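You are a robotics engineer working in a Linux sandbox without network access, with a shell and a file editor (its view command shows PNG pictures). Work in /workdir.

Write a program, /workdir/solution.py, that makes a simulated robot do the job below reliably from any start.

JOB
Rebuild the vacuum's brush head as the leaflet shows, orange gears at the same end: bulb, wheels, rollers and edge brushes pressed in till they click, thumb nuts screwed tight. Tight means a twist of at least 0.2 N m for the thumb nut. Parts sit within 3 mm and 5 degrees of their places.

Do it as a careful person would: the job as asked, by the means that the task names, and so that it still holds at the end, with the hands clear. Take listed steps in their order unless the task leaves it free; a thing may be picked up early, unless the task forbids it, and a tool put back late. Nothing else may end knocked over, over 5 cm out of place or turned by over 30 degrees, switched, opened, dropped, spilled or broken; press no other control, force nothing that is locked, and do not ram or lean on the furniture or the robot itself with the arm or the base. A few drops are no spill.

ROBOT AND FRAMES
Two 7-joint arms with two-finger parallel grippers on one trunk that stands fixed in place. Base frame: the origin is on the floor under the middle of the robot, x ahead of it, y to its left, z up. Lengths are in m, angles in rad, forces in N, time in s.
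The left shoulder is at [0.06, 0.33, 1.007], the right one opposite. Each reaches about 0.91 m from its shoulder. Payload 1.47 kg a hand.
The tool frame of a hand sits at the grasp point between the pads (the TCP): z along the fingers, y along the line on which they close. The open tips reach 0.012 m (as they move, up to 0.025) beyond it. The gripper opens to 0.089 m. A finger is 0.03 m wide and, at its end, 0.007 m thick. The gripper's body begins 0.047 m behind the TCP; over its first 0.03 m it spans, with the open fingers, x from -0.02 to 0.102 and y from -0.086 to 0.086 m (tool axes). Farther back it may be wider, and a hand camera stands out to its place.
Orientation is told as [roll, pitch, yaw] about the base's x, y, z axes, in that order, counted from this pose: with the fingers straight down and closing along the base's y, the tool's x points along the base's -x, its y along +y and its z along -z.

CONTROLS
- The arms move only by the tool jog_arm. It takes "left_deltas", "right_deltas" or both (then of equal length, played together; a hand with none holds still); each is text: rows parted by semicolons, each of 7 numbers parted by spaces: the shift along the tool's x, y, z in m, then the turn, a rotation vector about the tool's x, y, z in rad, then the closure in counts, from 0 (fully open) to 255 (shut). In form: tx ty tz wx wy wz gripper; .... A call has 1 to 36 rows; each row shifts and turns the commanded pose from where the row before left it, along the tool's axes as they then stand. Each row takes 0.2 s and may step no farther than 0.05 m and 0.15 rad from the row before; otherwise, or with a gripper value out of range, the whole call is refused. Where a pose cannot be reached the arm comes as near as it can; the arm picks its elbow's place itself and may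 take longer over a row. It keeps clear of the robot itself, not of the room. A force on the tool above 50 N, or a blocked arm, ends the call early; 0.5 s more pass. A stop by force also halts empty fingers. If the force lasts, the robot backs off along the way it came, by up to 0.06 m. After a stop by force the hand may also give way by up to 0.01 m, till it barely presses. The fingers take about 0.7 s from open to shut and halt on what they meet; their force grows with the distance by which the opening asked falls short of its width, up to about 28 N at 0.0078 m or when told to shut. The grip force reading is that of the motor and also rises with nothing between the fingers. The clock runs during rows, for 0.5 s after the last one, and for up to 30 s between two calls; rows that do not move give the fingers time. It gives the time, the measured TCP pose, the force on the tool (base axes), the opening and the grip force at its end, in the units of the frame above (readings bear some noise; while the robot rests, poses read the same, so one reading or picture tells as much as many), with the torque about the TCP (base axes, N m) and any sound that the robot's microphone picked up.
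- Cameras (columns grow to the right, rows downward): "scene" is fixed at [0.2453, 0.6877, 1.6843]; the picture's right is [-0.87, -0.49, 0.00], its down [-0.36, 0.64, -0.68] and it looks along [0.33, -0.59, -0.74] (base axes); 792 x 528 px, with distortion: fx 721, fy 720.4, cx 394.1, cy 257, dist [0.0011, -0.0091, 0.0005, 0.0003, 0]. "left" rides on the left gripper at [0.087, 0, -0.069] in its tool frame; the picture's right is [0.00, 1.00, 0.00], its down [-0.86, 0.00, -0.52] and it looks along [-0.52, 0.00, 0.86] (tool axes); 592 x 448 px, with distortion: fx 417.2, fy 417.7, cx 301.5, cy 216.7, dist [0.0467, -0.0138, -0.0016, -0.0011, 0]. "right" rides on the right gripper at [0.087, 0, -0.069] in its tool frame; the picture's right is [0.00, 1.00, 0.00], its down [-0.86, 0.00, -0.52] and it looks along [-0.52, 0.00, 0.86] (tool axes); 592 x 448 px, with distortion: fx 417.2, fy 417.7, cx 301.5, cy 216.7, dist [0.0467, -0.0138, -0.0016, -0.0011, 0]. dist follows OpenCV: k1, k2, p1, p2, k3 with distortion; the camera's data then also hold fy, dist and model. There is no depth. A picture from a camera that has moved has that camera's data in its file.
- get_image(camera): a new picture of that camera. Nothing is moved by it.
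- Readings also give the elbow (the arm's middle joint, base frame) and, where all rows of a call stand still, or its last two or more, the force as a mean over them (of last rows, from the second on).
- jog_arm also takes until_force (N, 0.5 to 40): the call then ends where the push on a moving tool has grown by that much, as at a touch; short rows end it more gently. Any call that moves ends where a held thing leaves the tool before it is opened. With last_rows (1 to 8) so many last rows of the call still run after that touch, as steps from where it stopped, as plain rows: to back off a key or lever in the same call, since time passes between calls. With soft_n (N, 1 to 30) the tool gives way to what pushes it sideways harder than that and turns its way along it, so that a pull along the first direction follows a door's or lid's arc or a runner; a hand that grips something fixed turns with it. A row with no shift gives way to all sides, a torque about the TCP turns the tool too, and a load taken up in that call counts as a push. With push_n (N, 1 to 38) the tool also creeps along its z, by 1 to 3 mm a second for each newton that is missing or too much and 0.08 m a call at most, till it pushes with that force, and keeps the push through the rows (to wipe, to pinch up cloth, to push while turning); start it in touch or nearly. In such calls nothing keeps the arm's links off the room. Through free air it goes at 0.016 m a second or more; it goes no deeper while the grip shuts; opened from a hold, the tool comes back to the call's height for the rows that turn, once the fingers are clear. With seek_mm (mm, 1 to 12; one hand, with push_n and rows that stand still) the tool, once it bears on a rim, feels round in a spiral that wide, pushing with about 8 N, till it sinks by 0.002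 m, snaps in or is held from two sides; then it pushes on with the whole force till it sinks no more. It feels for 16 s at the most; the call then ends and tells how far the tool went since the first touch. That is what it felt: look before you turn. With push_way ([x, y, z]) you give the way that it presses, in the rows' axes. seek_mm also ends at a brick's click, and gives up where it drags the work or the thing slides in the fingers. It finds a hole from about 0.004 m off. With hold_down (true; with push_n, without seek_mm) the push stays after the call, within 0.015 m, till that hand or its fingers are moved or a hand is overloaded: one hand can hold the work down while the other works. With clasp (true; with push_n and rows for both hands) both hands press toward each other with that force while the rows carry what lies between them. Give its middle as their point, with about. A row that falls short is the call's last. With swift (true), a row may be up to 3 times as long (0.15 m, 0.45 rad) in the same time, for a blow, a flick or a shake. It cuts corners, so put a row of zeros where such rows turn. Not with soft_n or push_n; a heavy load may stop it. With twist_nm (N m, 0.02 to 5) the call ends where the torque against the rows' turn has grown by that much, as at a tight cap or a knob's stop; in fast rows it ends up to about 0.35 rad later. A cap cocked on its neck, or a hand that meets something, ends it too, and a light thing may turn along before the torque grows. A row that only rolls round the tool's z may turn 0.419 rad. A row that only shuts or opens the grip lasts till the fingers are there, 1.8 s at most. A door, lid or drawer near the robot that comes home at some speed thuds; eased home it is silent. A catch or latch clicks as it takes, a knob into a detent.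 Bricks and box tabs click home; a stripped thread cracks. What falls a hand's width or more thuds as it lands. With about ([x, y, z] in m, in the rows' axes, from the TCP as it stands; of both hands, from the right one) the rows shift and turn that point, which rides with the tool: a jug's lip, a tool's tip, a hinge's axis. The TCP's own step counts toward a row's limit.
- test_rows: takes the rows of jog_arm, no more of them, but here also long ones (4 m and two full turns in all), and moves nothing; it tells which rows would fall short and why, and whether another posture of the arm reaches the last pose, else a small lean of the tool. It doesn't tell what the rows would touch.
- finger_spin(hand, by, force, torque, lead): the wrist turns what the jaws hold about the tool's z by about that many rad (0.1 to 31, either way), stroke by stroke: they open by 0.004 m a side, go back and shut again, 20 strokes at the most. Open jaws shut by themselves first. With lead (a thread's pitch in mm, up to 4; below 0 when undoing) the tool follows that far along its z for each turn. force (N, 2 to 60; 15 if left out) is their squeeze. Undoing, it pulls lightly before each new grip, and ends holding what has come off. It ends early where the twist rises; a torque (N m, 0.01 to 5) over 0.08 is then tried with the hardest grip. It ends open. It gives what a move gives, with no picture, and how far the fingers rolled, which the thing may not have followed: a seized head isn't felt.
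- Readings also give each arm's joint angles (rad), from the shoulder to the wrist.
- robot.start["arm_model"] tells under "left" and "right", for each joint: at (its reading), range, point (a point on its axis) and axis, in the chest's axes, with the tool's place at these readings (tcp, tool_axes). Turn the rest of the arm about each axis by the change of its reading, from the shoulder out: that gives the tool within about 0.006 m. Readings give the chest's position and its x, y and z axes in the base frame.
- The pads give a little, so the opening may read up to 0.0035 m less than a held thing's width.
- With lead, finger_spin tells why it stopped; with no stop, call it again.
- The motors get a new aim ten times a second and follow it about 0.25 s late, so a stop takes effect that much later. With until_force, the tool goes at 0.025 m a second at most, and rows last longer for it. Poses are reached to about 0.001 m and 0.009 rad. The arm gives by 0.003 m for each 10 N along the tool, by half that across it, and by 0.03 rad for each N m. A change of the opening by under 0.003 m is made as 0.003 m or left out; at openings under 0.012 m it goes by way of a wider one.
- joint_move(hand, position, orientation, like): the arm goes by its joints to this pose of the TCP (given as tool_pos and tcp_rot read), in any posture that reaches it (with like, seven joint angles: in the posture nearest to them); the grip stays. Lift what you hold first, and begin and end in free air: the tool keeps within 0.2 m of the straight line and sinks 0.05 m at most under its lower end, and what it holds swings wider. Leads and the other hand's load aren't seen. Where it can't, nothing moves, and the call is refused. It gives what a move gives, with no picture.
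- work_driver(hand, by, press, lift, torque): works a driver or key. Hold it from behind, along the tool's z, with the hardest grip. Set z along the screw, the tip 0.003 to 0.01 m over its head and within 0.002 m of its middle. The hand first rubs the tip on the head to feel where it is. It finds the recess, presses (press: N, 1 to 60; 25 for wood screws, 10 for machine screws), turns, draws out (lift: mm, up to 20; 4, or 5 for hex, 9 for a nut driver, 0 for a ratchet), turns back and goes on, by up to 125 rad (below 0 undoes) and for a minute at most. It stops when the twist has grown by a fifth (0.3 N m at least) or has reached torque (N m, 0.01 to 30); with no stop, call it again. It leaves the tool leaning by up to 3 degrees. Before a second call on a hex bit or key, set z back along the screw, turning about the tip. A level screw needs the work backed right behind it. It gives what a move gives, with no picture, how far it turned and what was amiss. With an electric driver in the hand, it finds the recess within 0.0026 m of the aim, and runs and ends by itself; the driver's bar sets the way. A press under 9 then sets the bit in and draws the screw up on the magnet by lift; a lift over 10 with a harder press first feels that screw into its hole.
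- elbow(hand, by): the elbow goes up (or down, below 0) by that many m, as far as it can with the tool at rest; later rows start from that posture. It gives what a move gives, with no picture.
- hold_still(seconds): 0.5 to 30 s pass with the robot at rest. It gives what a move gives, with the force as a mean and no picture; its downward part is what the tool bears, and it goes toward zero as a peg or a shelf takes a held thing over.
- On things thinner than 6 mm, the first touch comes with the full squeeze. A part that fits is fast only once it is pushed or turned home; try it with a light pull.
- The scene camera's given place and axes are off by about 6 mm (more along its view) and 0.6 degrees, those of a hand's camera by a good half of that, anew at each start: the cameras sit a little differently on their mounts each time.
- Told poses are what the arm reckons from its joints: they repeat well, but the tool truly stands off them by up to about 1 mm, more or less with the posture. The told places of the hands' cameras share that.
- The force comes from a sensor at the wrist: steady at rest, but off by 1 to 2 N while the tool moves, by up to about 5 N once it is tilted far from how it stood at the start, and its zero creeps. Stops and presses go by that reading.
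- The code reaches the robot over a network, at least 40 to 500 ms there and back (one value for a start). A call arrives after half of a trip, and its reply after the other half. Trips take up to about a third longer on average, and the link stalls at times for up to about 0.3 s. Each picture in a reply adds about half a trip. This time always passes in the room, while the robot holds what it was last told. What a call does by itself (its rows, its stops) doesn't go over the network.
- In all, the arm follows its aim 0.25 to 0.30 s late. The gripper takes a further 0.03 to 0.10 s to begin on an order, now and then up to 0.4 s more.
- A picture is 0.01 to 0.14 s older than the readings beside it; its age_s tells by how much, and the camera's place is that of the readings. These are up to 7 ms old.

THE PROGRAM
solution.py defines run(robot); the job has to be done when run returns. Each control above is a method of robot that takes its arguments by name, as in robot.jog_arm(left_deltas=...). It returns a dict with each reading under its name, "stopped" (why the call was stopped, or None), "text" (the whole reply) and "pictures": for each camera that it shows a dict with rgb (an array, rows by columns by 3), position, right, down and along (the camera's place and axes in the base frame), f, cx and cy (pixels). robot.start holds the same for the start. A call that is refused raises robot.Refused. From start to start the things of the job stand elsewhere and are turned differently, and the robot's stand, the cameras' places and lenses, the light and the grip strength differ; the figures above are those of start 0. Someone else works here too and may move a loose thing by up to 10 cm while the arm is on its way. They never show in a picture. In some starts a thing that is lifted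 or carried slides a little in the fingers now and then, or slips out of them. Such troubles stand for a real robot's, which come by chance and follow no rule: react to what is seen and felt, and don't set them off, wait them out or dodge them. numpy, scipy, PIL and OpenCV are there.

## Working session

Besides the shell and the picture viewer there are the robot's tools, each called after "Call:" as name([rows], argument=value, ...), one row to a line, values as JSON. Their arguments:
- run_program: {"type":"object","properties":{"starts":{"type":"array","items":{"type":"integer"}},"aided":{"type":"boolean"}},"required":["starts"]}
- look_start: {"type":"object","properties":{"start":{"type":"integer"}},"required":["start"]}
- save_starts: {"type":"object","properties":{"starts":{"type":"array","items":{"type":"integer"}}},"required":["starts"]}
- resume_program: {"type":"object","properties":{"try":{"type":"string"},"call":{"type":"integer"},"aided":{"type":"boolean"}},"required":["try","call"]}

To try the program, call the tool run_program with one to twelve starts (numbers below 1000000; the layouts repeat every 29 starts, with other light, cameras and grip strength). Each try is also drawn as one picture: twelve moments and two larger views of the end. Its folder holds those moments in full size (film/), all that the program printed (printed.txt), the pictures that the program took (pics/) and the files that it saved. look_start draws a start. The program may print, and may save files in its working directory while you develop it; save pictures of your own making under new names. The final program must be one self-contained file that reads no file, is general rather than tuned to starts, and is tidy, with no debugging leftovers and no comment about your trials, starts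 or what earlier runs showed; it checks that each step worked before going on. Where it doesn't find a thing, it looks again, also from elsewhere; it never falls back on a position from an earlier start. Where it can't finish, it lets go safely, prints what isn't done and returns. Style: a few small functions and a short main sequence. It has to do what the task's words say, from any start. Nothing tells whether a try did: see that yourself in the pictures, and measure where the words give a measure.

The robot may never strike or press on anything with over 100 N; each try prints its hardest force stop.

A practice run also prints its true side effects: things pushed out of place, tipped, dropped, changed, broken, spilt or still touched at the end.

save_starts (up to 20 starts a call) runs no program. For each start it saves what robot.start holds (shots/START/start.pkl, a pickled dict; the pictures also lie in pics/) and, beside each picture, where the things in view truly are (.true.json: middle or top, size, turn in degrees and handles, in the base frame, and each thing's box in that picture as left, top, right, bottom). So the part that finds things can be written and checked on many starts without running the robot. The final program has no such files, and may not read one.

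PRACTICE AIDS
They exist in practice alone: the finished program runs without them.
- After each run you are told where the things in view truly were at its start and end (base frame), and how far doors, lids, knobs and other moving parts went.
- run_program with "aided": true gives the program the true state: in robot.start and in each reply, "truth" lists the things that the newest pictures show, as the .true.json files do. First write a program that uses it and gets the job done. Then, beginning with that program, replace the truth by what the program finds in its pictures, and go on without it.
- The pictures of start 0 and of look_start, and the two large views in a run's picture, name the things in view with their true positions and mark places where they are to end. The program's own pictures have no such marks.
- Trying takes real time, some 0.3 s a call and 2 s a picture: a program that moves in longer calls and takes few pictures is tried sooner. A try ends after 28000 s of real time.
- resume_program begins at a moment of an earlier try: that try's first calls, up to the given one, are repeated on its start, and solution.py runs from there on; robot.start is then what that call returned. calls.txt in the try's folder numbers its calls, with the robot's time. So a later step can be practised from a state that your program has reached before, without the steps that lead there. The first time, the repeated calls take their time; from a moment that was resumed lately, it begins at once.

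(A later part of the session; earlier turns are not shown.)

```bash
cd /workdir; cat src/g_parts*
```

```text
# ---------------------------------------------------------------- planning a part's move

LOOK = 0.075                 # how far over a grasp or a seat the hand stops to look

SEAT_TILTS = 0, 10, -10, 20, -20, 30, 40, -30, -40
ANY_TILT = sorted(range(-180, 180, 10), key=abs)
YAWS = [at(yaw=yaw) for yaw in (0, 45, -45, 90, -90, 135, -135, 180)]

# grasp is the hand's pose in the part's frame, placed the part's in the site's; the openings are to take it and to let it go.
Plan = namedtuple("Plan", "arm grip grasp source site placed openings")
Body = namedtuple("Body", "shape pose")


def in_air(site):
    return site.pose[2, 3] > HOVER


def hands_at(part, site, hold):
    """For each turn that leaves a part the same, how awkward a hold is at a site, and the hand's pose; the handiest first."""
    def awkwardness(hand):
        misses = sum((np.abs(hand - miss) < [0.2, 0.2, 0.2, 0.008]).all() for miss in part.misses)
        return 1.2 * np.linalg.norm(lean_of(hand)) + 2 * abs(hand[2, 1]) + 0.4 * misses

    hands = [(site.pose @ same @ hold, same) for same in part.alike]
    return sorted([(awkwardness(hand), hand, same) for hand, same in hands if hand[2, 2] < (0.1 if in_air(site) else -0.4)],
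                  key=lambda option: option[0])


def best_stance(bench, arm, part, site, hold, width, obstacles=()):
    """The best way for a hand to hold a part at a site: its merit, the part's turn and the opening."""
    stances, outward = [], (site.pose - ground_of(site).pose)[:3, 3] * [1, 1, 0]
    bodies = [Body(part.shape, site.pose), *obstacles, *bench.others(part)]
    for awkward, hand, same in hands_at(part, site, hold):
        if stances and best(stances)[0] > 0.3 - awkward:
            break
        if in_air(site) and hand[2, 2] > -0.9 and hand[:2, 2] @ [0.5, -arm.sign] < 0.4:       # each hand keeps to its own side
            continue
        for margin in 0.008, 0.004, 0.0025:
            room = bench.clearance(raised(hand, 0.002), width + 2 * margin, bodies)
            if room > 0.001:
                angles, shut = arm.posture(hand), raised(hand, 0.0005 if site is part.seat else 0.002)
                if angles is None or bench.clearance(shut, width, bodies[1:]) < 0 or not arm.reaches(raised(hand, max(LOOK, HOVER - hand[2, 3]))):
                    break
                cramp = 200 * (0.004 - min(room, margin, 0.004)) - 10 * margin
                strain = 0.05 * abs(angles[6]) + max(0.9 - angles[3], 0) + 3 * max(0.6 - abs(angles[5]), 0)
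                stances.append((-awkward - cramp - strain - 1.5 * outward @ hand[:3, 0], same, width + 2 * margin))
                if room > 0.0039:
                    break
    return best(stances)


def bite(part, grip, hold):
    """The area with which either finger bears on a part, in square millimetres."""
    pads = np.mgrid[-14:15:2, -1:2:2, -23:0:2].transpose(2, 1, 3, 0) * [1, grip.width / 2 - 1.2, 1] * MM
    return min(4 * (part.shape.distance(carry(hold @ shift(z=tip_reach(grip.width * MM)), pad.reshape(-1, 3))) < 0).sum() for pad in pads)


def drawback(part, grip):
    return 0.3 * (part.grips + [grip]).index(grip) + 0.08 * grip.short


@functools.cache
def holds(part, grips, tilts):
    """The different ways in which a hand may hold a part."""
    seen, found = np.zeros((0, 4, 4)), []
    for grip, tilt, flip in itertools.product(grips, tilts, (0, 180)):
        hold = hold_of(grip, flip, tilt)
        if not (np.abs(seen - hold) < 0.001).all((1, 2)).any() and (not grip.short or bite(part, grip, hold) > 60):
            seen = np.r_[seen, part.alike @ hold]
            found.append((grip, hold))
    return found


def holds_between(part, source, sites, grips, tilts):
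    """The holds that might serve at both ends of a move, each with the most merit that it can have; the best first."""
    rated, ends = [], {tuple(site.pose[2, :3].round(1)): site for site in sites}.values()
    for grip, hold in holds(part, tuple(grips), tuple(tilts)):
        takes, gives = hands_at(part, source, hold), [option[0] for end in ends for option in hands_at(part, end, hold)[:1]]
        if takes and gives:
            rated.append((-drawback(part, grip) - takes[0][0] - min(gives), grip, hold))
    return sorted(rated, key=lambda hold: -hold[0])


def plan_move(bench, part, source, sites, grips, tilts, arms, obstacles=()):
    """The best way to take a part from a source to one of the sites, if there is any."""
    chosen = -np.inf, None
    for (most, grip, hold), arm in itertools.product(holds_between(part, source, sites, grips, tilts), arms):
        if chosen[0] > most + 0.1:
            break
        take = best_stance(bench, arm, part, source, hold, grip.width * MM, obstacles)
        for site in sites if take else []:
            give = best_stance(bench, arm, part, site, hold, grip.width * MM)
            if give:
                merit = take[0] + give[0] - drawback(part, grip)
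                plan = Plan(arm, grip, take[1] @ hold, source, site, give[1] @ inv(take[1]), (take[2], give[2]))
                if merit > chosen[0]:
                    if in_air(site) and not relay(bench, part, plan):
                        break
                    chosen = merit + 0.5 * (site is not part.seat), plan
    return chosen[1]


def spare_sites(bench, part, attitudes):
    """Free places on the table or a tray where a part may be set down.

    For each attitude, they are the three roomiest near each arm and near both; first those from which one arm gets to the seat.
    """
    cell, (right, left), sites = 0.005, bench.sides, []
    grid = np.mgrid[bench.edge + 0.015:0.86:cell, right + 0.03:left - 0.03:cell].transpose(1, 2, 0)
    clutter = np.vstack([other.points[:, :2] for other in bench.others(part)] + [grid[0], grid[:, 0], grid[:, -1]])
    room = KDTree(clutter).query(grid)[0].clip(0, 0.045)

    def stretch(points):
        return np.array([np.linalg.norm(points - arm.shoulder[:2], axis=-1) for arm in bench.arms])

    def order(site):
        seat = station(bench, part, site) @ inv(bench.shell.pose) @ part.seat.pose
        longest = np.maximum(stretch(site.pose[:2, 3]), stretch(seat[:2, 3])).min()
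        return max(longest, 0.68) // 0.015, round(apart(site.pose, part.pose)[0], 1)

    for attitude in attitudes:
        skin = carry(attitude, part.shape.skin)
        least = np.min([np.roll(room, -cells, (0, 1)) for cells in np.unique(np.rint(skin[:, :2] / cell).astype(int), axis=0)], axis=0)
        for far in *stretch(grid), stretch(grid).max(0):
            free, spots = (least > 0.008) & (far < 0.685), []
            for spot in grid[free][np.argsort((0.05 * far - least)[free])]:
                if len(spots) < 3 and all(np.linalg.norm(spot - other) > 0.08 for other in spots):
                    floor, height = bench.floor_at(Frame(local=shift(*spot, TABLE)))
                    if floor not in (bench.shell, bench.plate):
                        pose = shift(*spot, floor.pose[2, 3] + height - skin[:, 2].min()) @ attitude
                        sites.append(Frame(floor, inv(floor.pose) @ pose, loose=attitude[2, 2] > 0.9))
                        spots.append(spot)
    return sorted(sites, key=order)


def relay(bench, part, first):
    """How the other hand takes a part that the first one holds out to it, and brings it to its seat."""
    source = Frame(bench.table, first.site.local @ first.placed)
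    giver = Body(hand_shape(round(first.grip.width) + 4), source.pose @ first.grasp)
    takers = [arm for arm in bench.arms if arm is not first.arm]
    return plan_move(bench, part, source, [part.seat], part.grips, SEAT_TILTS[:5], takers, [giver])


def onward(bench, part, source):
    """A move from a source to the part's seat; or else upright to a free place, or to the other hand if it cannot stand."""
    if part.stands:
        sites = spare_sites(bench, part, [yaw @ stand for yaw in YAWS for stand in part.stands])
    else:
        sites = [Frame(bench.table, shift(bench.edge + 0.05, 0, 0.19) @ yaw) for yaw in YAWS]
    return (plan_move(bench, part, source, [part.seat], part.grips, SEAT_TILTS[:1 if part.name == "thumb nut" else None], bench.arms)
            or plan_move(bench, part, source, sites, part.all_grips, ANY_TILT, bench.arms))


def next_move(bench, part):
    """Take a part onward from where it is, or else lay it on a free place from which that can be done."""
    source = Frame(part.base, part.local)
    lying = turn(y=-np.pi / 2) if part.pose[2, 2] < -0.7 else turn(z=np.pi - np.arctan2(*part.pose[1::-1, 2])) @ attitude_of(part.pose)

    def onto(sites):
        return plan_move(bench, part, source, sites, part.all_grips, ANY_TILT, bench.arms)

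    plan = onward(bench, part, source)
    if not plan and onto(sites := spare_sites(bench, part, [yaw @ lying for yaw in YAWS])):
        plans = (onto([site]) for site in sites if onward(bench, part, site))
        plan = next(filter(None, plans), None)
    return plan


# ---------------------------------------------------------------- picking and placing

def vantage(grasp):
    return raised(backed(grasp, LOOK - 0.025), 0.025)


def finger_room(bench, part, pose):
    """How much room the fingers have at best, to take a part in that pose from above."""
    site = Frame(bench.table, inv(bench.table.pose) @ pose)
    hands = [(grip, sorted((option for tilt in range(0, 360, 30) for option in hands_at(part, site, hold_of(grip, 0, tilt))[:1]),
                           key=lambda option: option[0])) for grip in part.all_grips if not grip.short]
    return max(bench.clearance(raised(options[0][1] @ at(yaw=flip), 0.004), grip.width * MM + 0.006, bench.others(part))
               for grip, options in hands if options for flip in (0, 180))


def tease_out(bench, part):
    """Drag a part to where the fingers have more room, with their shut tips on top of it."""
    arm, others, start, drags = bench.arms[int(part.pose[1, 3] < 0)], bench.others(part), part.pose, []
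    lifted = min(gap(part.shape, raised(start, 0.002), others, -0.01), 0.0005) - 0.0004
    for angle, spin in itertools.product(np.arange(12) * np.pi / 6, (0, -0.25, 0.25)):
        step = np.r_[0.012 * np.cos(angle), 0.012 * np.sin(angle), 0, 0, 0, spin]
        free = len(list(itertools.takewhile(lambda k: gap(part.shape, raised(nudge(start, k * step), 0.002), others, lifted) > lifted
                                            and nudge(start, k * step)[0, 3] > min(bench.edge + 0.02, start[0, 3]), (1, 2, 3, 4))))
        for count in {(free + 1) // 2, free} - {0}:
            end = nudge(start, count * step)
            again = sum(apart(end, miss)[0] < 0.015 for miss in part.misses)
            drags.append((finger_room(bench, part, end) - 0.004 * again - 0.001 * abs(spin), count * step))
    top = np.r_[start[:2, 3], part.points[:, 2].max() + tip_reach(0)]
    for (_, step), yaw in itertools.product(sorted(drags, key=lambda drag: -drag[0]), np.pi + np.arange(8) * np.pi / 4):
        ends = hand_pose(top, yaw), nudge(hand_pose(top, yaw), step)
        if min(bench.clearance(end, 0, others) for end in ends) > 0 and arm.reaches(raised(ends[0], LOOK), *ends):
            bench.take_turn(arm)
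            arm.travel(raised(ends[0], 0.01), opening=0)
            arm.move(raised(ends[0], -0.025), until_force=3)
            arm.push(4, *[nudge(arm.pose, share * step) for share in np.linspace(0, 1, 17)[1:]])
            arm.rise(0.03, pace=0.01)
            break
    part.misses.append(start)
    bench.lose(part)


def approach(bench, part):
    """Plan a part's move and bring the hand over it, till a picture from there shows it where it was expected."""
    for _ in range(5):
        plan, expected = next_move(bench, part), part.pose
        if not plan:
            tease_out(bench, part)
            raise Trouble(f"no hand can grip the {part.name} where it lies")
        bench.take_turn(plan.arm)
        plan.arm.travel(vantage(expected @ plan.grasp), opening=0.06)
        view = plan.arm.look(part.scale)
        bench.locate(view, part)
        if (apart(part.pose, expected) < [0.006, 0.15]).all() and apart(plan.arm.pose, vantage(expected @ plan.grasp))[0] < 0.01:
            return plan, view
    bench.lose(part)
    raise Trouble(f"the {part.name} is never where it was last seen")


def take_hold(part, plan):
    """Shut the fingers on a part; tell whether they have it."""
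    arm, grasp, ideal = plan.arm, part.pose @ plan.grasp, inv(plan.grasp)
    arm.move(backed(grasp, 0.035), opening=plan.openings[0])
    if arm.move(grasp, until_force=5) or apart(arm.pose, grasp)[0] < 0.003:
        arm.move(opening=0)
        if arm.holds(plan.grip.width * MM, spare=0.0019):
            part.plan, part.base, part.local = plan, arm, shift(*(inv(arm.pose) @ part.pose - ideal)[:3, 3] * [1, 0, 1]) @ ideal
            return True
        arm.move(opening=plan.openings[0])
    arm.move(backed(arm.pose, 0.035), pace=0.006)
    part.misses.append(grasp)
    return False


def pick(bench, part):
    plan, view = approach(bench, part)
    if not take_hold(part, plan):
        bench.look_beside(view, part)
        bench.lose(part)
        raise Trouble(f"the fingers did not get hold of the {part.name}")
    part.base.rise(0.025, pace=0.006)
    feel(part)


def feel(part):
    if not part.base.holds(part.plan.grip.width * MM):
        raise Trouble(f"the {part.name} slipped out of the fingers")


def held_pose(part, lift=0):
    """Where the hand has to be for the part in it to be that far over its site."""
    return raised(part.plan.site.pose @ part.plan.placed @ inv(part.local), lift)


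def height_of(part):
    return (part.pose - part.plan.site.pose)[2, 3]


def hand_over(bench, part):
    """Hold a part out upright, for the other hand to take it from above."""
    first, giver = part.plan, part.base
    second = relay(bench, part, first)
    if not second:
        return lay_aside(bench, part)
    bench.take_turn(giver)
    giver.rise(max(HOVER + 0.05 - giver.pose[2, 3], 0), pace=0.03)
    giver.settle(second.source.pose @ first.grasp)
    second.arm.travel(vantage(part.pose @ second.grasp), opening=second.openings[0])
    giver.move()
    feel(part)
    if not take_hold(part, second):
        raise Trouble(f"the other hand did not get hold of the {part.name}")
    giver.move(opening=first.openings[1])
    giver.move(backed(giver.aim, 0.06), pace=0.01)


def line_up(bench, part):
    """Bring a held part just over its site, by sight."""
    arm, site, ground = part.base, part.plan.site, ground_of(part.plan.site)
    for _ in range(4):
        over = held_pose(part, LOOK)
        if not arm.reaches(over):
            raise Trouble(f"the place for the {part.name} is out of reach")
        bench.take_turn(arm)
        arm.travel(over)
        feel(part)
        if ground is not site and not bench.follow(arm.look(), ground):
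            bench.find(ground)
        elif apart(over, held_pose(part, LOOK))[0] < 0.015:
            break
    entry = next(lift for lift in np.arange(0, 1, 0.002) if gap(part.shape, raised(site.pose, lift), bench.others(part), 0.003) > 0.003)
    arm.move(held_pose(part, entry + 0.004), until_force=6)
    if ground is not site:
        fit([arm.look()], bench.fixtures(ground), bench.known, {ground: (1, 1, 0.3, 0.1, 0.1, 0.4)})
    arm.move(held_pose(part, entry), until_force=6)


def lower(part):
    """Lower a held part straight down till it bears; tell how far over its site it stays."""
    part.base.move(raised(part.base.aim, -height_of(part) - 0.005), pace=0.002, until_force=4)
    feel(part)
    return height_of(part)


def rub(part, reach):
    """Rub a held part lightly round on what it bears on, so that it drops into an opening nearby."""
    start, swing = part.base.pose, 0.7 * reach / max(part.shape.radius, 0.05)
    part.base.push(4, *[nudge(start, size * np.array([reach * np.cos(0.8 * k), reach * np.sin(0.8 * k), 0, 0, 0, swing * np.sin(0.5 * k)]))
                        for k, size in enumerate(np.r_[np.linspace(0.4, 1, 23), 0])])
    part.base.ease()


def insert(bench, part):
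    """Get a held part down into its seat, and tell whether it went; if not, lift it off again."""
    arm, clicks = part.base, part.base.clicks
    bottom = 0.0055 * (part.name == "thumb nut")
    slack = 0.011 if part is bench.plate else 0.0045 if part.clicks or bottom else 0.003
    line_up(bench, part)
    for reach, tolerance in (0, 0.003), (0.002, 0.003), (0.003, 0.003), (0.004, slack):
        if reach:
            rub(part, reach)
        if lower(part) < bottom + tolerance or arm.clicks > clicks:
            return True
    arm.rise(0.03, pace=0.005)
    return False


def let_go(part):
    plan = part.plan
    part.put(plan.site.pose @ plan.placed, plan.site.base)
    part.loose = plan.site.loose
    plan.arm.move(opening=plan.openings[1])
    plan.arm.move(backed(plan.arm.pose, 0.026), pace=0.005)


def set_down(bench, part):
    """Put a held part on a spare site; unless it stands there, it has to be found anew."""
    line_up(bench, part)
    lower(part)
    let_go(part)
    if not part.loose:
        bench.lose(part)


def divert(bench, part):
    """Make a free place the site of a held part; tell whether there is one."""
    arm, hold = part.base, inv(part.local)
    upright = turn(*-lean_of(arm.pose)) @ attitude_of(part.pose)
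    for site in spare_sites(bench, part, [yaw @ upright for yaw in YAWS[:5]]):
        if arm.reaches(site.pose @ hold, raised(site.pose @ hold, 0.11)) and bench.clearance(site.pose @ hold, 0.06, bench.others(part)) > 0:
            site.loose = False
            part.plan = part.plan._replace(site=site, placed=np.eye(4), openings=[part.plan.grip.width * MM + 0.016] * 2)
            return True
    return False


def lay_aside(bench, part):
    """Set a held part down on a free place, or else where it came from, to be found and taken anew."""
    if not divert(bench, part) and not in_air(part.plan.source):
        part.plan = part.plan._replace(site=part.plan.source, placed=np.eye(4), openings=part.plan.openings[::-1])
    set_down(bench, part)


def gauge(bench, part):
    """Touch a free place with a held part, to learn how far it has slid down in the fingers."""
    plan = part.plan
    if divert(bench, part):
        line_up(bench, part)
        part.put(raised(part.pose, -lower(part)), plan.arm)
        plan.arm.rise(0.02, pace=0.01)
        part.plan = plan


# ---------------------------------------------------------------- making parts fast

def press(part):
    """Press on a part with the shut fingers, harder and harder, till it clicks."""
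    arm, clicks = part.plan.arm, part.plan.arm.clicks
    over = raised(part.pose @ part.plan.grasp, 0.026)
    arm.move(over, opening=0)
    arm.move(raised(over, -0.03), pace=0.003, until_force=4)
    for newtons in 15, 24, 32, 38, 42, 45, 47, 48, 48:
        if newtons <= 38:
            arm.push(newtons, shift(*(over - arm.pose)[:2, 3], 0) @ arm.pose, soft_n=1)
        else:
            arm.rise(min(np.linalg.norm(arm.read("wrist_force")) - newtons, 0) / 1800, pace=0.001)
        if arm.clicks > clicks:
            break
    arm.ease()
    arm.move(raised(over, 0.01), pace=0.01)


def screw(arm):
    """Run a nut down its stud; tell whether it came tight. One that binds in the first turns is undone again."""
    rolled = 0
    for _ in range(5):
        arm.note(arm.robot.finger_spin(hand=arm.side, by=31, force=25, torque=0.3, lead=1.0))
        rolled += arm.reply.get("fingers rolled", 0)
        if arm.reply["stopped"]:
            break
    tight = "torque asked" in (arm.reply["stopped"] or "")
    if tight and rolled < 20:
        arm.note(arm.robot.finger_spin(hand=arm.side, by=-31, force=40, lead=-1.0))
    arm.aim = arm.pose
    return tight and rolled >= 20


def seat_views(bench, part):
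    """Views of a part's seat from several sides, with the shell's pose corrected by them."""
    shell = bench.shell
    for _ in range(3):
        expected = shell.pose
        views = list(bench.circle(part.plan.arm, part.seat.pose[:3, 3], 0.17 + part.shape.radius, scale=part.scale))
        if not (views and bench.follow(views[-1], shell)):
            bench.find(shell)
        elif apart(shell.pose, expected)[0] < 0.015:
            fit(views, bench.fixtures(shell), bench.known, {shell: (1, 1, 0.3, 0.1, 0.1, 0.4)})
            return views
    raise Trouble("the shell is never where it was last seen")


def inspect(bench, part, tolerance):
    """Make sure that no point of a part stands out of its seated place by more than that."""
    views, seated = seat_views(bench, part), part.seat.local @ part.plan.placed
    pose = part.seat.base.pose @ seated

    def sits(pose):
        pose = raised(pose, max((part.seat.pose - pose)[2, 3], 0))          # nothing lies deeper than its seat
        return part.shape.distance(carry(inv(part.seat.pose) @ pose, part.shape.skin)).max() < tolerance

    bench.lose(part)
    fits = [bench.try_pose(views, part, start) for start in (pose, bench.close_in(views, part, pose, 0.004))]
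    score, pose = max(fits, key=lambda found: found[0] + 0.06 * sits(found[1]))
    part.put(pose, bench.shell)
    if score > (0.25 if sits(pose) else 0.45):
        bench.known.append(part)
    else:
        bench.hunt(part)
    if not sits(part.pose):
        raise Trouble(f"the {part.name} does not sit in its seat")
    part.base, part.local = part.seat.base, seated


def coax(bench, part):
    """Insert a held part that may sit otherwise in the fingers than was thought: lower, or a little to either side."""
    gauge(bench, part)
    for aside in 0, 0.0035, -0.007:
        part.local = shift(x=aside) @ part.local
        if insert(bench, part):
            return True
    return False


def tighten(bench, part):
    """Screw a held nut tight and tell whether it is; where the fingers lose it on its stud, they take it anew."""
    arm = part.base
    for attempt in range(4):
        if attempt:
            inspect(bench, part, 0.008)
            arm.travel(raised(part.pose @ part.plan.grasp, 0.03), opening=part.plan.openings[1])
            arm.move(raised(arm.aim, -0.029), until_force=5)
            arm.move(opening=0)
        tight = screw(arm)
        let_go(part)
        if tight:
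            return True
    return False


def fasten(bench, part):
    """Put a held part into its seat and press or screw it home; tell whether it is as fast as it should be."""
    arm, clicks = part.base, part.base.clicks
    if not (insert(bench, part) or coax(bench, part)):
        lay_aside(bench, part)
        raise Trouble(f"the {part.name} would not go into its seat")
    if part.name == "thumb nut":
        return tighten(bench, part)
    let_go(part)
    for _ in range(4 * part.clicks):
        if arm.clicks == clicks:
            inspect(bench, part, 0.006)
            press(part)
    if arm.clicks == clicks:
        inspect(bench, part, 0.004)
    return arm.clicks > clicks or not part.clicks


# ---------------------------------------------------------------- the job

PATIENCE = 1000              # seconds after which a part that keeps making trouble is given up


def arrange(bench, part):
    """Slide the trays and the shell to where they are needed for a part."""
    goal, before = station(bench, part, part), [thing.pose for thing in (bench.shell, *bench.trays)]
    bring_trays(bench, 0.035 * (in_lane(bench, part, part) and not part.loose))
    bring_shell(bench, goal)
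    slid = any(apart(thing.pose, pose)[0] > 0.005 for thing, pose in zip((bench.shell, *bench.trays), before))
    if slid and part.plan and part.base not in bench.arms:       # out of its holder, it may have toppled or rolled
        bench.lose(part)
        bench.hunt(part)


def fetch(bench, part):
    """Bring the site of a held part back within reach with the other hand; failing that, lay the part aside."""
    try:
        arrange(bench, part)
        if not part.base.reaches(held_pose(part), held_pose(part, LOOK)):
            raise Trouble(f"the place for the {part.name} stays out of reach")
    except Trouble:
        lay_aside(bench, part)
        raise


def regroup(bench, part):
    """After a mishap, note whether the part is still held, and lift the hands clear."""
    if part.base in bench.arms and not part.base.holds(part.plan.grip.width * MM):
        bench.lose(part)
    for arm in bench.arms:
        if arm.closure == 255 and part.base is not arm:
            arm.move(opening=min(arm.read("gripper_width") + 0.008, 0.089))
        if arm.pose[2, 3] < HOVER - 0.01:
            arm.rise(0.03, pace=0.006)
            arm.rise(max(HOVER - arm.pose[2, 3], 0))


def install(bench, part):
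    """Take a part to its seat and tell whether it is fast there; after a mishap, go on from where things then are."""
    mishaps, began = [], bench.time
    for _ in range(14):
        if part not in bench.known:
            bench.hunt(part)
        try:
            if part.base not in bench.arms:
                arrange(bench, part)
                pick(bench, part)
            elif not part.base.reaches(held_pose(part), held_pose(part, LOOK)):
                fetch(bench, part)
            if part.plan.site is part.seat:
                return fasten(bench, part)
            (hand_over if in_air(part.plan.site) else set_down)(bench, part)
        except Trouble as trouble:
            print(f"Mishap: {trouble}.")
            regroup(bench, part)
            mishaps.append(str(trouble))
            if mishaps.count(str(trouble)) == 5 or bench.time > began + PATIENCE:
                break
    if part.base in bench.arms:
        lay_aside(bench, part)
    raise Trouble(f"the {part.name} could not be fitted")


def put_trays_back(bench, places):
    """Slide the shell to the middle between the trays' own places, and the trays onto those."""
    inner_edges = [carry(place, tray.shape.skin)[:, 1] for tray, place in zip(bench.trays, places)]
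    bring_shell(bench, facing(bench.edge + 0.13, (inner_edges[0].min() + inner_edges[1].max()) / 2))
    for tray, place in zip(bench.trays, places):
        slide(bench, tray, place)


def withdraw(arm):
    """Put down what is still held on whatever lies under it, and lift the hand clear."""
    if arm.closure == 255 and arm.read("gripper_width") > 0.001:
        arm.move(raised(arm.pose, TABLE - arm.pose[2, 3]), pace=0.005, until_force=4)
        arm.move(opening=min(arm.read("gripper_width") + 0.008, 0.089))
    arm.rise(max(HOVER + 0.05 - arm.pose[2, 3], 0), pace=0.02)


def run(robot):
    bench = Bench(robot)
    todo = {part: f"make the {part.name} fast in its seat" for part in bench.parts} | {bench.trays: "put the trays back"}
    try:
        bench.survey()
        places = [levelled(tray.pose) for tray in bench.trays]
        for part in bench.parts:
            if install(bench, part):
                del todo[part]
        put_trays_back(bench, places)
        del todo[bench.trays]
    except (Trouble, robot.Refused) as trouble:
        print(f"Stopped: {trouble}.")
    for arm in bench.arms:
        withdraw(arm)
    print(f"Not done: {', '.join(todo.values())}." if todo else "The brush head is rebuilt.")
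```

```bash
cd /workdir; cat src/f_drag* src/e_bench*
```

```text
# ---------------------------------------------------------------- sliding the shell and the trays within reach

FACING = -np.pi / 2          # the yaw at which the shell and the trays are worked on


def hold_of(grip, flip=0, tilt=0):
    """The hand's pose in the frame of the part that it grips."""
    closing = (at(yaw=90), turn(), turn(x=np.pi / 2))[grip.axis] @ at(yaw=flip)
    return at(*grip.spot) @ closing @ turn(y=np.radians(tilt)) @ shift(z=(grip.tips + grip.short) * MM + tip_reach(grip.width * MM)) @ DOWN


def handles(bench, thing):
    """Grasps on a thing's walls, in its own frame."""
    x, y = np.array([0.1385, 0.0935] if thing is bench.shell else thing.shape.high[:2] - 0.0015)
    tips = 0.03 if thing is bench.shell else 0.0055
    spots = [(s * x, along * y, 90) for s in (-1, 1) for along in (-0.72, -0.3, 0.2, 0.6)]
    spots += [(along * x, s * y, 0) for s in (-1, 1) for along in (-0.7, -0.35, 0, 0.35, 0.7)]
    grasps = [shift(x, y, tips + tip_reach(0)) @ at(yaw=yaw + flip) @ DOWN for x, y, yaw in spots for flip in (0, 180)]
    if bench.plate.base is thing is bench.shell:
        return [bench.plate.local @ at(x) @ hold_of(bench.plate.grips[0], flip) for x in (-45, 0, 45) for flip in (0, 180)]
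    return [grasp for grasp in grasps if thing.shape.distance(carry(grasp, [[0, 0, tip_reach(0) - 0.001]])) < 0]


def route(start, *goals):
    """Poses on the table in short steps from start through the goals."""
    poses = [start]
    for goal in goals:
        last = poses[-1]
        way, angle = (goal - last)[:3, 3], wrap(yaw_of(goal) - yaw_of(last))
        count = int(max(np.linalg.norm(way) / 0.03, abs(angle) / 0.25)) + 1
        poses += [nudge(last, np.r_[way, 0, 0, angle] * k / count) for k in range(1, count + 1)]
    return poses


def best_pull(bench, thing, poses, misses):
    """The arm and the handle that take a thing farthest along these poses, and how many of them.

    Handles that were missed come last. The fingers keep off the worktop that adjoins the table on the left.
    """
    pulls = []
    for handle in handles(bench, thing):
        hands = list(itertools.takewhile(lambda hand: hand[1, 3] < bench.sides[1] - 0.03, np.array(poses) @ handle))
        room = bench.clearance(thing.pose @ handle, 0.018, [other for other in bench.known if other is not thing])
        if room > 0.001 and bench.clearance(raised(thing.pose @ handle, 0.003), 0.018, [thing]) > 0.003:
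            for arm in bench.free_arms():
                count = len(list(itertools.takewhile(lambda hand: arm.reaches(hand, raised(hand, 0.11)), hands)))
                if count > 1:
                    lever = abs(np.cross(poses[0][:3, :3] @ handle[:3, 3], unit((poses[count - 1] - poses[0])[:3, 3]))[2])
                    effort = lever + np.linalg.norm(hands[0][:3, 3] - arm.shoulder) + 0.02 * abs(arm.posture(hands[0])[6])
                    pulls.append((count - effort - 100 * sum(apart(handle, miss)[0] < 0.01 for miss in misses), arm, handle, count))
    if not pulls:
        raise Trouble(f"no hand can get hold of the {thing.name}")
    return best(pulls)[1:]


def pull(arm, thing, handle, poses):
    """Take a thing by a handle and draw it through these poses; tell whether the fingers got down to the handle."""
    grasp = levelled(thing.pose) @ handle
    arm.move(raised(grasp, 0.06), raised(grasp, 0.035), opening=0.018)
    down = arm.move(grasp, until_force=5) or apart(arm.pose, grasp)[0] < 0.003
    if down:
        arm.move(opening=0)
        arm.move(*[raised(pose @ handle, max((arm.pose - grasp)[2, 3], 0)) for pose in poses], pace=0.016, until_force=20)
        thing.put(arm.pose @ inv(handle), thing.base)
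        arm.move(opening=0.018)
    arm.rise(0.03, pace=0.01)
    arm.rise(0.08)
    arm.move(opening=0.06)
    return down


def slide(bench, thing, goal, via=None):
    """Slide the shell or a tray over the table to a pose, holding it by a wall, in as many pulls as it takes."""
    misses = []
    for _ in range(9):
        if (apart(thing.pose, goal) < [0.009, 0.09]).all():
            return
        start = levelled(thing.pose)
        poses = route(start, *([via(start)] if via else []), goal)
        arm, handle, count = best_pull(bench, thing, poses, misses)
        bench.take_turn(arm)
        arm.travel(raised(start @ handle, 0.11), opening=0.06)
        if not bench.follow(arm.look(), thing):
            bench.find(thing)
        elif apart(thing.pose, start)[0] < 0.025:
            if not pull(arm, thing, handle, poses[1:count]):
                misses.append(handle)
            if not bench.follow(arm.look(), thing):
                bench.find(thing)
    raise Trouble(f"the {thing.name} would not slide into place")


def facing(x, y):
    return shift(x, y, TABLE) @ turn(z=FACING)


def bring_trays(bench, room):
    """Slide the trays within reach, and apart to make room for the shell."""
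    (drive, sole), plate, (right, left) = bench.trays, bench.plate, bench.sides
    slide(bench, drive, facing(0.63, min(max(drive.pose[1, 3], 0.365 + room), left - 0.136)))
    x = min(sole.pose[0, 3], 0.735 - plate.local[1, 3] * (plate.base is sole))
    slide(bench, sole, facing(x, max(min(sole.pose[1, 3], -0.385 - room), right + 0.08)))


def bring_shell(bench, goal):
    def room_to_turn(start):
        if apart(start, goal)[1] < 0.5:
            return start
        return shift(min(start[0, 3], bench.edge + 0.14), np.clip(start[1, 3], -0.04, 0.04), TABLE) @ turn(z=yaw_of(start))

    slide(bench, bench.shell, goal, room_to_turn)


def lane(bench, part):
    """How far out the shell stands for a part: back from the table's edge, as far as the reach to the seat allows."""
    if part.name in ("sole plate", "thumb nut"):
        return max(0.58, bench.edge + 0.083)
    out = {"lens": 0.69, "brush roll": 0.69, "rear wheel": 0.58}.get(part.name, 0.665 if part.seat.base is bench.plate else 0.63)
    return max(out, bench.edge + 0.097)


def in_lane(bench, part, place):
    """Whether a part in that place lies on the strip of table along which the shell slides."""
    return place.base is bench.table and carry(place.pose, part.shape.skin)[:, 0].min() < lane(bench, part) + 0.123


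def station(bench, part, place):
    """Where the shell should stand, so that one arm reaches both a part's seat and its place, with room round that."""
    y = 0.06 if part in bench.parts[:bench.parts.index(bench.plate)] else -0.07
    if in_lane(bench, part, place):
        span, berth = carry(place.pose, part.shape.skin)[:, 1], 0.155 if place.loose else 0.19
        y = min(y, span.min() - berth) if place.pose[1, 3] > bench.shell.pose[1, 3] else max(y, span.max() + berth)
    return facing(lane(bench, part), np.clip(y, -0.07, 0.07))


# ---------------------------------------------------------------- finding things

def levelled(pose):
    """A pose set flat on the table."""
    return shift(*pose[:2, 3], TABLE) @ turn(z=yaw_of(pose))


def ground_of(frame):
    """The shell, tray or loose thing that a frame rides on."""
    while frame.base.base is not None:
        frame = frame.base
    return frame


def viewpoint(target, distance, yaw, lean=(0, 0)):
    """The hand pose from which the camera has the target in the free part of its picture."""
    pose = hand_pose([0, 0, 0], yaw, lean)
    return shift(*target - carry(pose @ MOUNT, unit(np.array([0, -0.1, 1])) * distance)) @ pose


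def table_end(view, start, way):
    """Where the table ends, going that way from a point on it: at the first sharp, straight change of tone."""
    way, size = np.array(way), np.array(view.tones.shape[1::-1])
    points = np.r_[start, TABLE] + np.arange(0, 0.14, 0.002)[:, None] * way
    strips = [view.pixels(point + np.linspace(-0.15, 0.15, 31)[:, None] * np.cross(way, [0, 0, 1])) for point in points]
    tones = sample(view.tones, np.array(strips).clip(0, size - 1))
    change = np.median(np.linalg.norm(tones[3:] - tones[:-3], axis=2), axis=1)
    return points[(change > 0.6 * change.max()).argmax() + 2] @ np.abs(way)


def attitudes(part, step):
    """The ways, about a step apart, in which a part may lean or lie, save those in which it would stand tall.

    The plate is too wide to turn over as it falls.
    """
    alike, kept = part.alike[:, :3, :3], []
    for roll, pitch in itertools.product(np.arange(0, 2 * np.pi, step), np.linspace(-np.pi / 2, np.pi / 2, 2 * int(np.pi / 2 / step) + 3)):
        pose = turn(y=pitch) @ turn(x=roll)
        up = pose[2, :3]
        possible = np.ptp(part.shape.skin @ up) < 0.095 and (up[2] > 0 or part.name != "sole plate")
        if possible and all((alike @ up @ other[2, :3]).max() < np.cos(0.7 * step) for other in kept):
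            kept.append(pose)
    return kept


class Bench:
    """The arms, and what is known of the things on the table."""

    def __init__(self, robot):
        self.arms = Arm(robot, "left"), Arm(robot, "right")
        self.table = Frame(local=shift(z=TABLE))
        self.shell = Thing("shell", SHELL, self.table)
        self.trays = Thing("drive tray", DRIVE_TRAY, self.table), Thing("sole tray", SOLE_TRAY, self.table)
        self.parts = parts_in_order(self.shell, *self.trays)
        self.plate = next(part for part in self.parts if part.name == "sole plate")
        self.known, self.edge, self.sides = [], None, None       # edge and sides: the table's front, right and left ends

    @property
    def time(self):
        return max(arm.reply["t"] for arm in self.arms)

    def fixtures(self, thing):
        """A thing with the parts that are held fast on it."""
        fast = [part for part in self.parts if not part.loose and thing in (part.base, part.base.base) and part is not thing]
        return [thing] + [each for part in fast for each in self.fixtures(part)]

    def others(self, thing):
        return [other for other in self.known if not other.rides_on(thing)]

    def free_arms(self):
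        return [arm for arm in self.arms if not any(part.base is arm for part in self.parts)]

    def take_turn(self, arm):
        """Get the other arm out of the way of this one."""
        for other in self.arms:
            if other is not arm:
                other.park()

    def floor_at(self, part):
        """What a loose part would lie on where it is, and how far above that one's origin."""
        floors = [(tray, 0.0123 if part is self.plate else 0.004) for tray in self.trays] + [(self.shell, 0.0042), (self.plate, 0.003)]
        return [(self.table, 0), *[(base, height) for base, height in floors if base is not part and base in self.known
                                   and (np.abs(inv(base.pose) @ part.pose)[:2, 3] < base.shape.high[:2]).all()]][-1]

    def bed(self, thing, eye):
        """Move a loose part along the line of sight from that pose, till it lies on what is under it."""
        for _ in range(3 * thing.loose):
            base, height = self.floor_at(thing)
            sight = (thing.pose - eye)[:3, 3]
            over = carry(inv(base.pose) @ thing.pose, thing.shape.skin)[:, 2].min() - height
            thing.put(shift(*sight * -over / sight[2]) @ thing.pose, base)

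    def vacant(self, points):
        """Which of the points lie outside all known parts."""
        free = np.ones(len(points), bool)
        for part in set(self.parts) & set(self.known):
            local = carry(inv(part.pose), points)
            near = part.shape.near(local, 0.003)
            free[near] &= part.shape.distance(local[near]) > 0.003
        return free

    def has_room(self, thing):
        """Whether a part, where it is thought to be, stays out of the other parts."""
        parts = [other for other in self.others(thing) if other in self.parts and not thing.rides_on(other)]
        return thing not in self.parts or (gap(thing.shape, thing.pose, parts, -0.004) > -0.004 and all(
            other.shape.distance(carry(inv(other.pose), [thing.pose[:3, 3]])) > 0.001 for other in parts))

    def match(self, view, thing, starts, span, sweep):
        """Put a thing where it best fits a picture, near one of these poses; tell the support."""
        shown, results = self.fixtures(thing), [(0, thing.pose, thing.base)]
        scene, cell = list({*self.known, *shown}), np.clip(min(span, thing.shape.radius) / 25, 0.0015, 0.006)
        for start in starts:
            thing.put(start, thing.base)
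            self.bed(thing, raised(start, 1))
            count = 3 if span < 0.03 else 5 if cell > 0.003 else 12
            for pose in [thing.pose] * (span < 0.03) + glide(view, thing, shown, span, sweep, cell, count):
                thing.put(pose, thing.base)
                self.bed(thing, view.camera)
                if span > 0.03 and self.has_room(thing):
                    thing.put(glide(view, thing, shown, 1.4 * cell, min(sweep, 0.06), 0.0015, 1)[0], thing.base)
                if self.has_room(thing):
                    fit([view], shown, scene, {thing: (3, 3, 0.4, 0.5, 0.5, 2) if thing in self.parts else (3, 3, 1, 0.15, 0.15, 2)})
                    results.append((support(view, shown, scene) * view.credit(thing), thing.pose, thing.base))
        score, pose, base = best(results)
        thing.put(pose, base)
        return score

    def sees(self, view, thing, starts, span, sweep, least):
        """Whether a thing is matched with that much support; if not, its pose stays as it was."""
        before = thing.pose, thing.base
        if self.match(view, thing, starts, span, sweep) > least:
            thing.put(min((thing.pose @ same for same in thing.turns), key=lambda pose: apart(pose, before[0])[1]), thing.base)
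            return True
        thing.put(*before)
        return False

    def spot(self, view, thing, point, span):
        """Search a picture round a point for a thing, lying or standing in any turn."""
        yaw, sweep = yaw_of(thing.pose @ at(yaw=90)) - np.pi / 2, np.pi / 2 * (thing.name != "thumb nut")
        rests = [shift(*point[:2], TABLE) @ turn(z=yaw + side) @ rest for rest in thing.rests for side in {0, 2 * sweep}]
        return self.sees(view, thing, rests, span, sweep, thing.sure)

    def overview(self, arm, y):
        self.take_turn(arm)
        arm.travel(hand_pose([0.62, y, TABLE + 0.43], np.pi, (0, -0.58)), opening=0.089)
        return arm.look()

    def find(self, thing, views=()):
        """Search the whole table for a thing: in the given overviews, then in new ones."""
        last = thing.pose[1, 3]
        stands = sorted([(arm, arm.sign * y) for arm in self.free_arms() for y in (0.05, 0.25, 0.45)], key=lambda stand: abs(stand[1] - last))
        for view in itertools.chain(views, (self.overview(*stand) for stand in stands)):
            view.blot_out(self.others(thing))
            if self.spot(view, thing, (0.68, view.camera[1, 3]), 0.25):
                self.known = [other for other in self.known if other not in self.fixtures(thing)] + self.fixtures(thing)
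                return
        raise Trouble(f"the {thing.name} is nowhere to be seen")

    def follow(self, view, thing):
        """Correct the pose of the shell or a tray from a picture that should show it; tell whether it did."""
        return (self.sees(view, thing, [levelled(thing.pose)], 0.012, 0.06, 0.8 * thing.sure)
                or self.spot(view, thing, thing.pose[:2, 3], 0.13))

    def confirm(self, view, part):
        """Whether a picture shows a part about where it is thought to be; if so, its pose is corrected."""
        start, results = part.pose, []
        for pose in [start] + glide(view, part, [part], 0.012, 0.03, 0.0015, 3):
            part.put(pose, part.base)
            fit([view], [part], self.known, {part: (2, 2, 0.4, 0.5, 0.5, 2)})
            results.append((support(view, [part], self.known, strict=False) - 25 * apart(part.pose, start)[0], part.pose))
        score, pose = best(results)
        part.put(pose if score > 0.27 else start, part.base)
        return score > 0.27

    def locate(self, view, part):
        """Correct a resting part's pose from a picture that should show it."""
        ground, before = ground_of(part), part.pose
        if ground is not part:
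            self.follow(view, ground)
        if self.spot(view, part, part.pose[:2, 3], 0.015) if part.loose else self.confirm(view, part):
            return
        if ground is not part:
            self.find(ground)
        if apart(part.pose, before)[0] < 0.01:
            self.lose(part)
            raise Trouble(f"the {part.name} is not where it was")

    def look_beside(self, view, part):
        """Note any loose part that has come to lie next to this one."""
        for other in self.others(part):
            if other.loose and other.base is part.base and not self.spot(view, other, other.pose[:2, 3], 0.015):
                self.spot(view, other, part.pose[:2, 3], 0.06)

    def lose(self, part):
        part.put(part.pose, self.table)
        part.loose = False
        self.known.remove(part)

    def try_pose(self, views, part, pose):
        """Fit a lost part to some views, beginning at that pose; gives the support and the fitted pose."""
        scene = self.known + [part]
        part.put(pose, self.table)
        for _ in range(2):
            fit(views, [part], scene, {part: (3, 3, 3, 6, 6, 6)})
        floor, height = self.floor_at(part)
        sunk = floor.pose[2, 3] + height - part.points[:, 2].min()
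        score = np.mean(np.sort([support(view, [part], scene) for view in views])[-2:]) * np.mean([view.credit(part) for view in views])
        floored = sunk > -0.005 and (floor is not self.table or part.pose[0, 3] > self.edge)
        borne = floored or gap(part.shape, part.pose, self.known, 0.004) < 0.004
        return score * (borne and sunk < 0.005 and self.has_room(part)), raised(part.pose, sunk * (sunk > -0.002))

    def close_in(self, views, part, pose, cell):
        """The likeliest pose of a part within a cell or so of this one, in place and in turn."""
        near = [nudge(pose, 0.8 * cell / part.shape.radius * np.r_[0, 0, 0, way]) for way in itertools.product((0, -1, 1), repeat=3)]
        return search(views, part, [part], near, [1.3 * cell] * 3, cell / 2, 1)[0]

    def rummage(self, views, part, point, span, likely):
        """Search some views round a point for a part, in the likely poses and in any other; gives the best support and pose."""
        cell = np.clip(part.shape.radius / 9, 0.003, 0.012)
        step, results = 2 * cell / part.shape.radius, [(0, shift(*point))]
        results += [self.try_pose(views, part, pose) for pose in likely if np.abs(pose[:2, 3] - point[:2]).max() < span]
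        if best(results)[0] > 0.5:
            return best(results)
        for view in views:
            view.blot_out(self.known)
        poses = [pose for attitude in attitudes(part, step) for pose in swept(shift(*point) @ attitude, np.pi, step)[1:]]
        for pose in search(views, part, [part], poses, (span, span, min(span, 0.036)), cell, 16, self.vacant):
            for scale in 0.5 ** np.arange(1 + (cell > 0.005)):
                pose = self.close_in(views, part, pose, scale * cell)
            results.append(self.try_pose(views, part, pose))
        pose = best(results)[1]
        twins = [at(x, yaw=yaw) for x in (-11, -6, 0, 6, 11) for yaw in (0, 180)] + [at(z=z) @ turn(x=np.pi) for z in (-3, 0, 3)]
        return best(results + [self.try_pose(views, part, pose @ twin) for twin in twins])

    def hunt(self, part):
        """Search for a lost part: round where it was, in its seat and holder, then all over the table; at last a poorer likeness will do."""
        (right, left), likely = self.sides, [part.pose, (part.plan.source if part.plan else part).pose, part.seat.pose]
        last = part.pose[:2, 3].clip([self.edge + 0.02, right], [0.78, left - 0.05])
        grid = itertools.product((self.edge + 0.07, 0.78), np.linspace(right + 0.05, left - 0.1, 6))
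        points = [(*point, TABLE + 0.038) for point in sorted([last, *grid], key=lambda point: np.linalg.norm(point - last))]

        @functools.cache
        def look(point, distance, span, scale=1):
            views = list(self.circle(self.arms[int(point[1] < 0)], point, distance, scale=scale))
            return self.rummage(views, part, point, span, likely) if views else (0, None)

        def leads():
            for least, point in itertools.product((0.36, 0.24), points):
                score, pose = look(point, 0.3, 0.12)
                if score > 0.8 * least:
                    yield least, pose
                if point is points[0]:
                    yield from ((least, pose) for pose in likely[1:] if least > 0.3 and pose[2, 3] < HOVER)

        for least, pose in leads():
            score, pose = look(tuple(pose[:3, 3]), 0.16 + part.shape.radius, 0.012, part.scale)
            if score > least:
                part.put(max(pose @ part.alike, key=lambda pose: pose[2, 2] - abs(pose[2, 1])), self.table)
                part.put(part.pose, self.floor_at(part)[0])
                return self.known.append(part)
        raise Trouble(f"the {part.name} is nowhere to be seen")

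    def survey(self):
        """Find everything, and learn how the cameras sit."""
        for arm in self.arms:
            arm.settle(arm.home)
        left, right = [[self.overview(arm, arm.sign * y) for y in (0.33, 0.05)] for arm in self.arms]
        self.find(self.shell, [left[1], right[1]])
        for arm in self.arms[::-1]:
            if not self.calibrate(arm):
                self.find(self.shell)
                self.calibrate(arm)
        self.find(self.trays[0], left + right)
        self.find(self.trays[1], right + left)
        for part in self.parts:
            if part.loose:
                self.find(part, right)
        drive, sole = (tray.pose[:2, 3] for tray in self.trays)
        front = min(drive[0], sole[0]) - 0.175
        self.edge = sorted(table_end(view, (front, view.camera[1, 3]), (-1, 0, 0)) for view in left + right)[2]
        self.sides = table_end(right[0], sole - [0, 0.18], (0, -1, 0)), table_end(left[0], drive + [0, 0.18], (0, 1, 0))

    def circle(self, arm, point, distance, swings=(0, -1.3, 1.3), leans=(0, 0, 0), scale=1):
        """Views of a point from several sides: the hand is turned by each swing, and leant outward at least that much."""
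        self.take_turn(arm)
        bearing = arm.bearing(shift(*point))
        for swing, least in zip(swings, leans):
            poses = [viewpoint(point, distance, bearing + np.pi + swing, lean * np.array([np.sin(bearing), -np.cos(bearing)]))
                     for lean in np.arange(least, 1, 0.1)]
            for pose in itertools.islice(filter(arm.reaches, poses), 1):
                arm.travel(pose, opening=0.089)
                yield arm.look(scale)

    def calibrate(self, arm):
        """Learn how the camera sits on the hand, from looks at the shell with the hand turned and leant."""
        shell = self.shell
        views = list(self.circle(arm, carry(shell.pose, [0, 0, 0.02]), 0.25, (-1.7, -0.85, 0, 0.85, 1.7), (0, 0.4, 0, 0.4, 0)))

        def matched(view):
            return self.match(view, shell, [levelled(shell.pose)], 0.018, 0.06)

        def merit(mount):
            arm.mount.local = mount
            return matched(views[1]) + matched(views[3])

        arm.mount.local = max((MOUNT @ at(z=out) for out in range(-12, 13, 4)), key=merit)
        for _ in range(2):
            places = [shell.pose[:3, 3] for view in views if matched(view) is not None]
            errors = np.vstack([np.c_[np.eye(3), view.tool[:3, :3]] for view in views] + [10 * np.eye(6)[2]])
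            place, offset = np.linalg.lstsq(errors, np.r_[np.concatenate(places), 10 * TABLE], rcond=None)[0].reshape(2, 3)
            arm.mount.local = shift(*-offset) @ arm.mount.local
            shell.put(levelled(shift(*place) @ turn(z=yaw_of(shell.pose))), self.table)
            fit(views, [shell], self.known, {shell: (5, 5, 0, 0, 0, 3), arm.mount: (5, 5, 5, 1, 1, 1)}, (5, 4, 3, 2.5, 2, 2, 2))
        return min(support(view, [shell], self.known) for view in views) > 0.47

    def clearance(self, pose, opening, things):
        """How near a hand in that pose comes to the table or to these things."""
        shape = hand_shape(round(opening / MM))
        height = carry(pose, shape.skin)[:, 2].min() - TABLE
        return height if height < 0 else min(gap(shape, pose, things), height)
```

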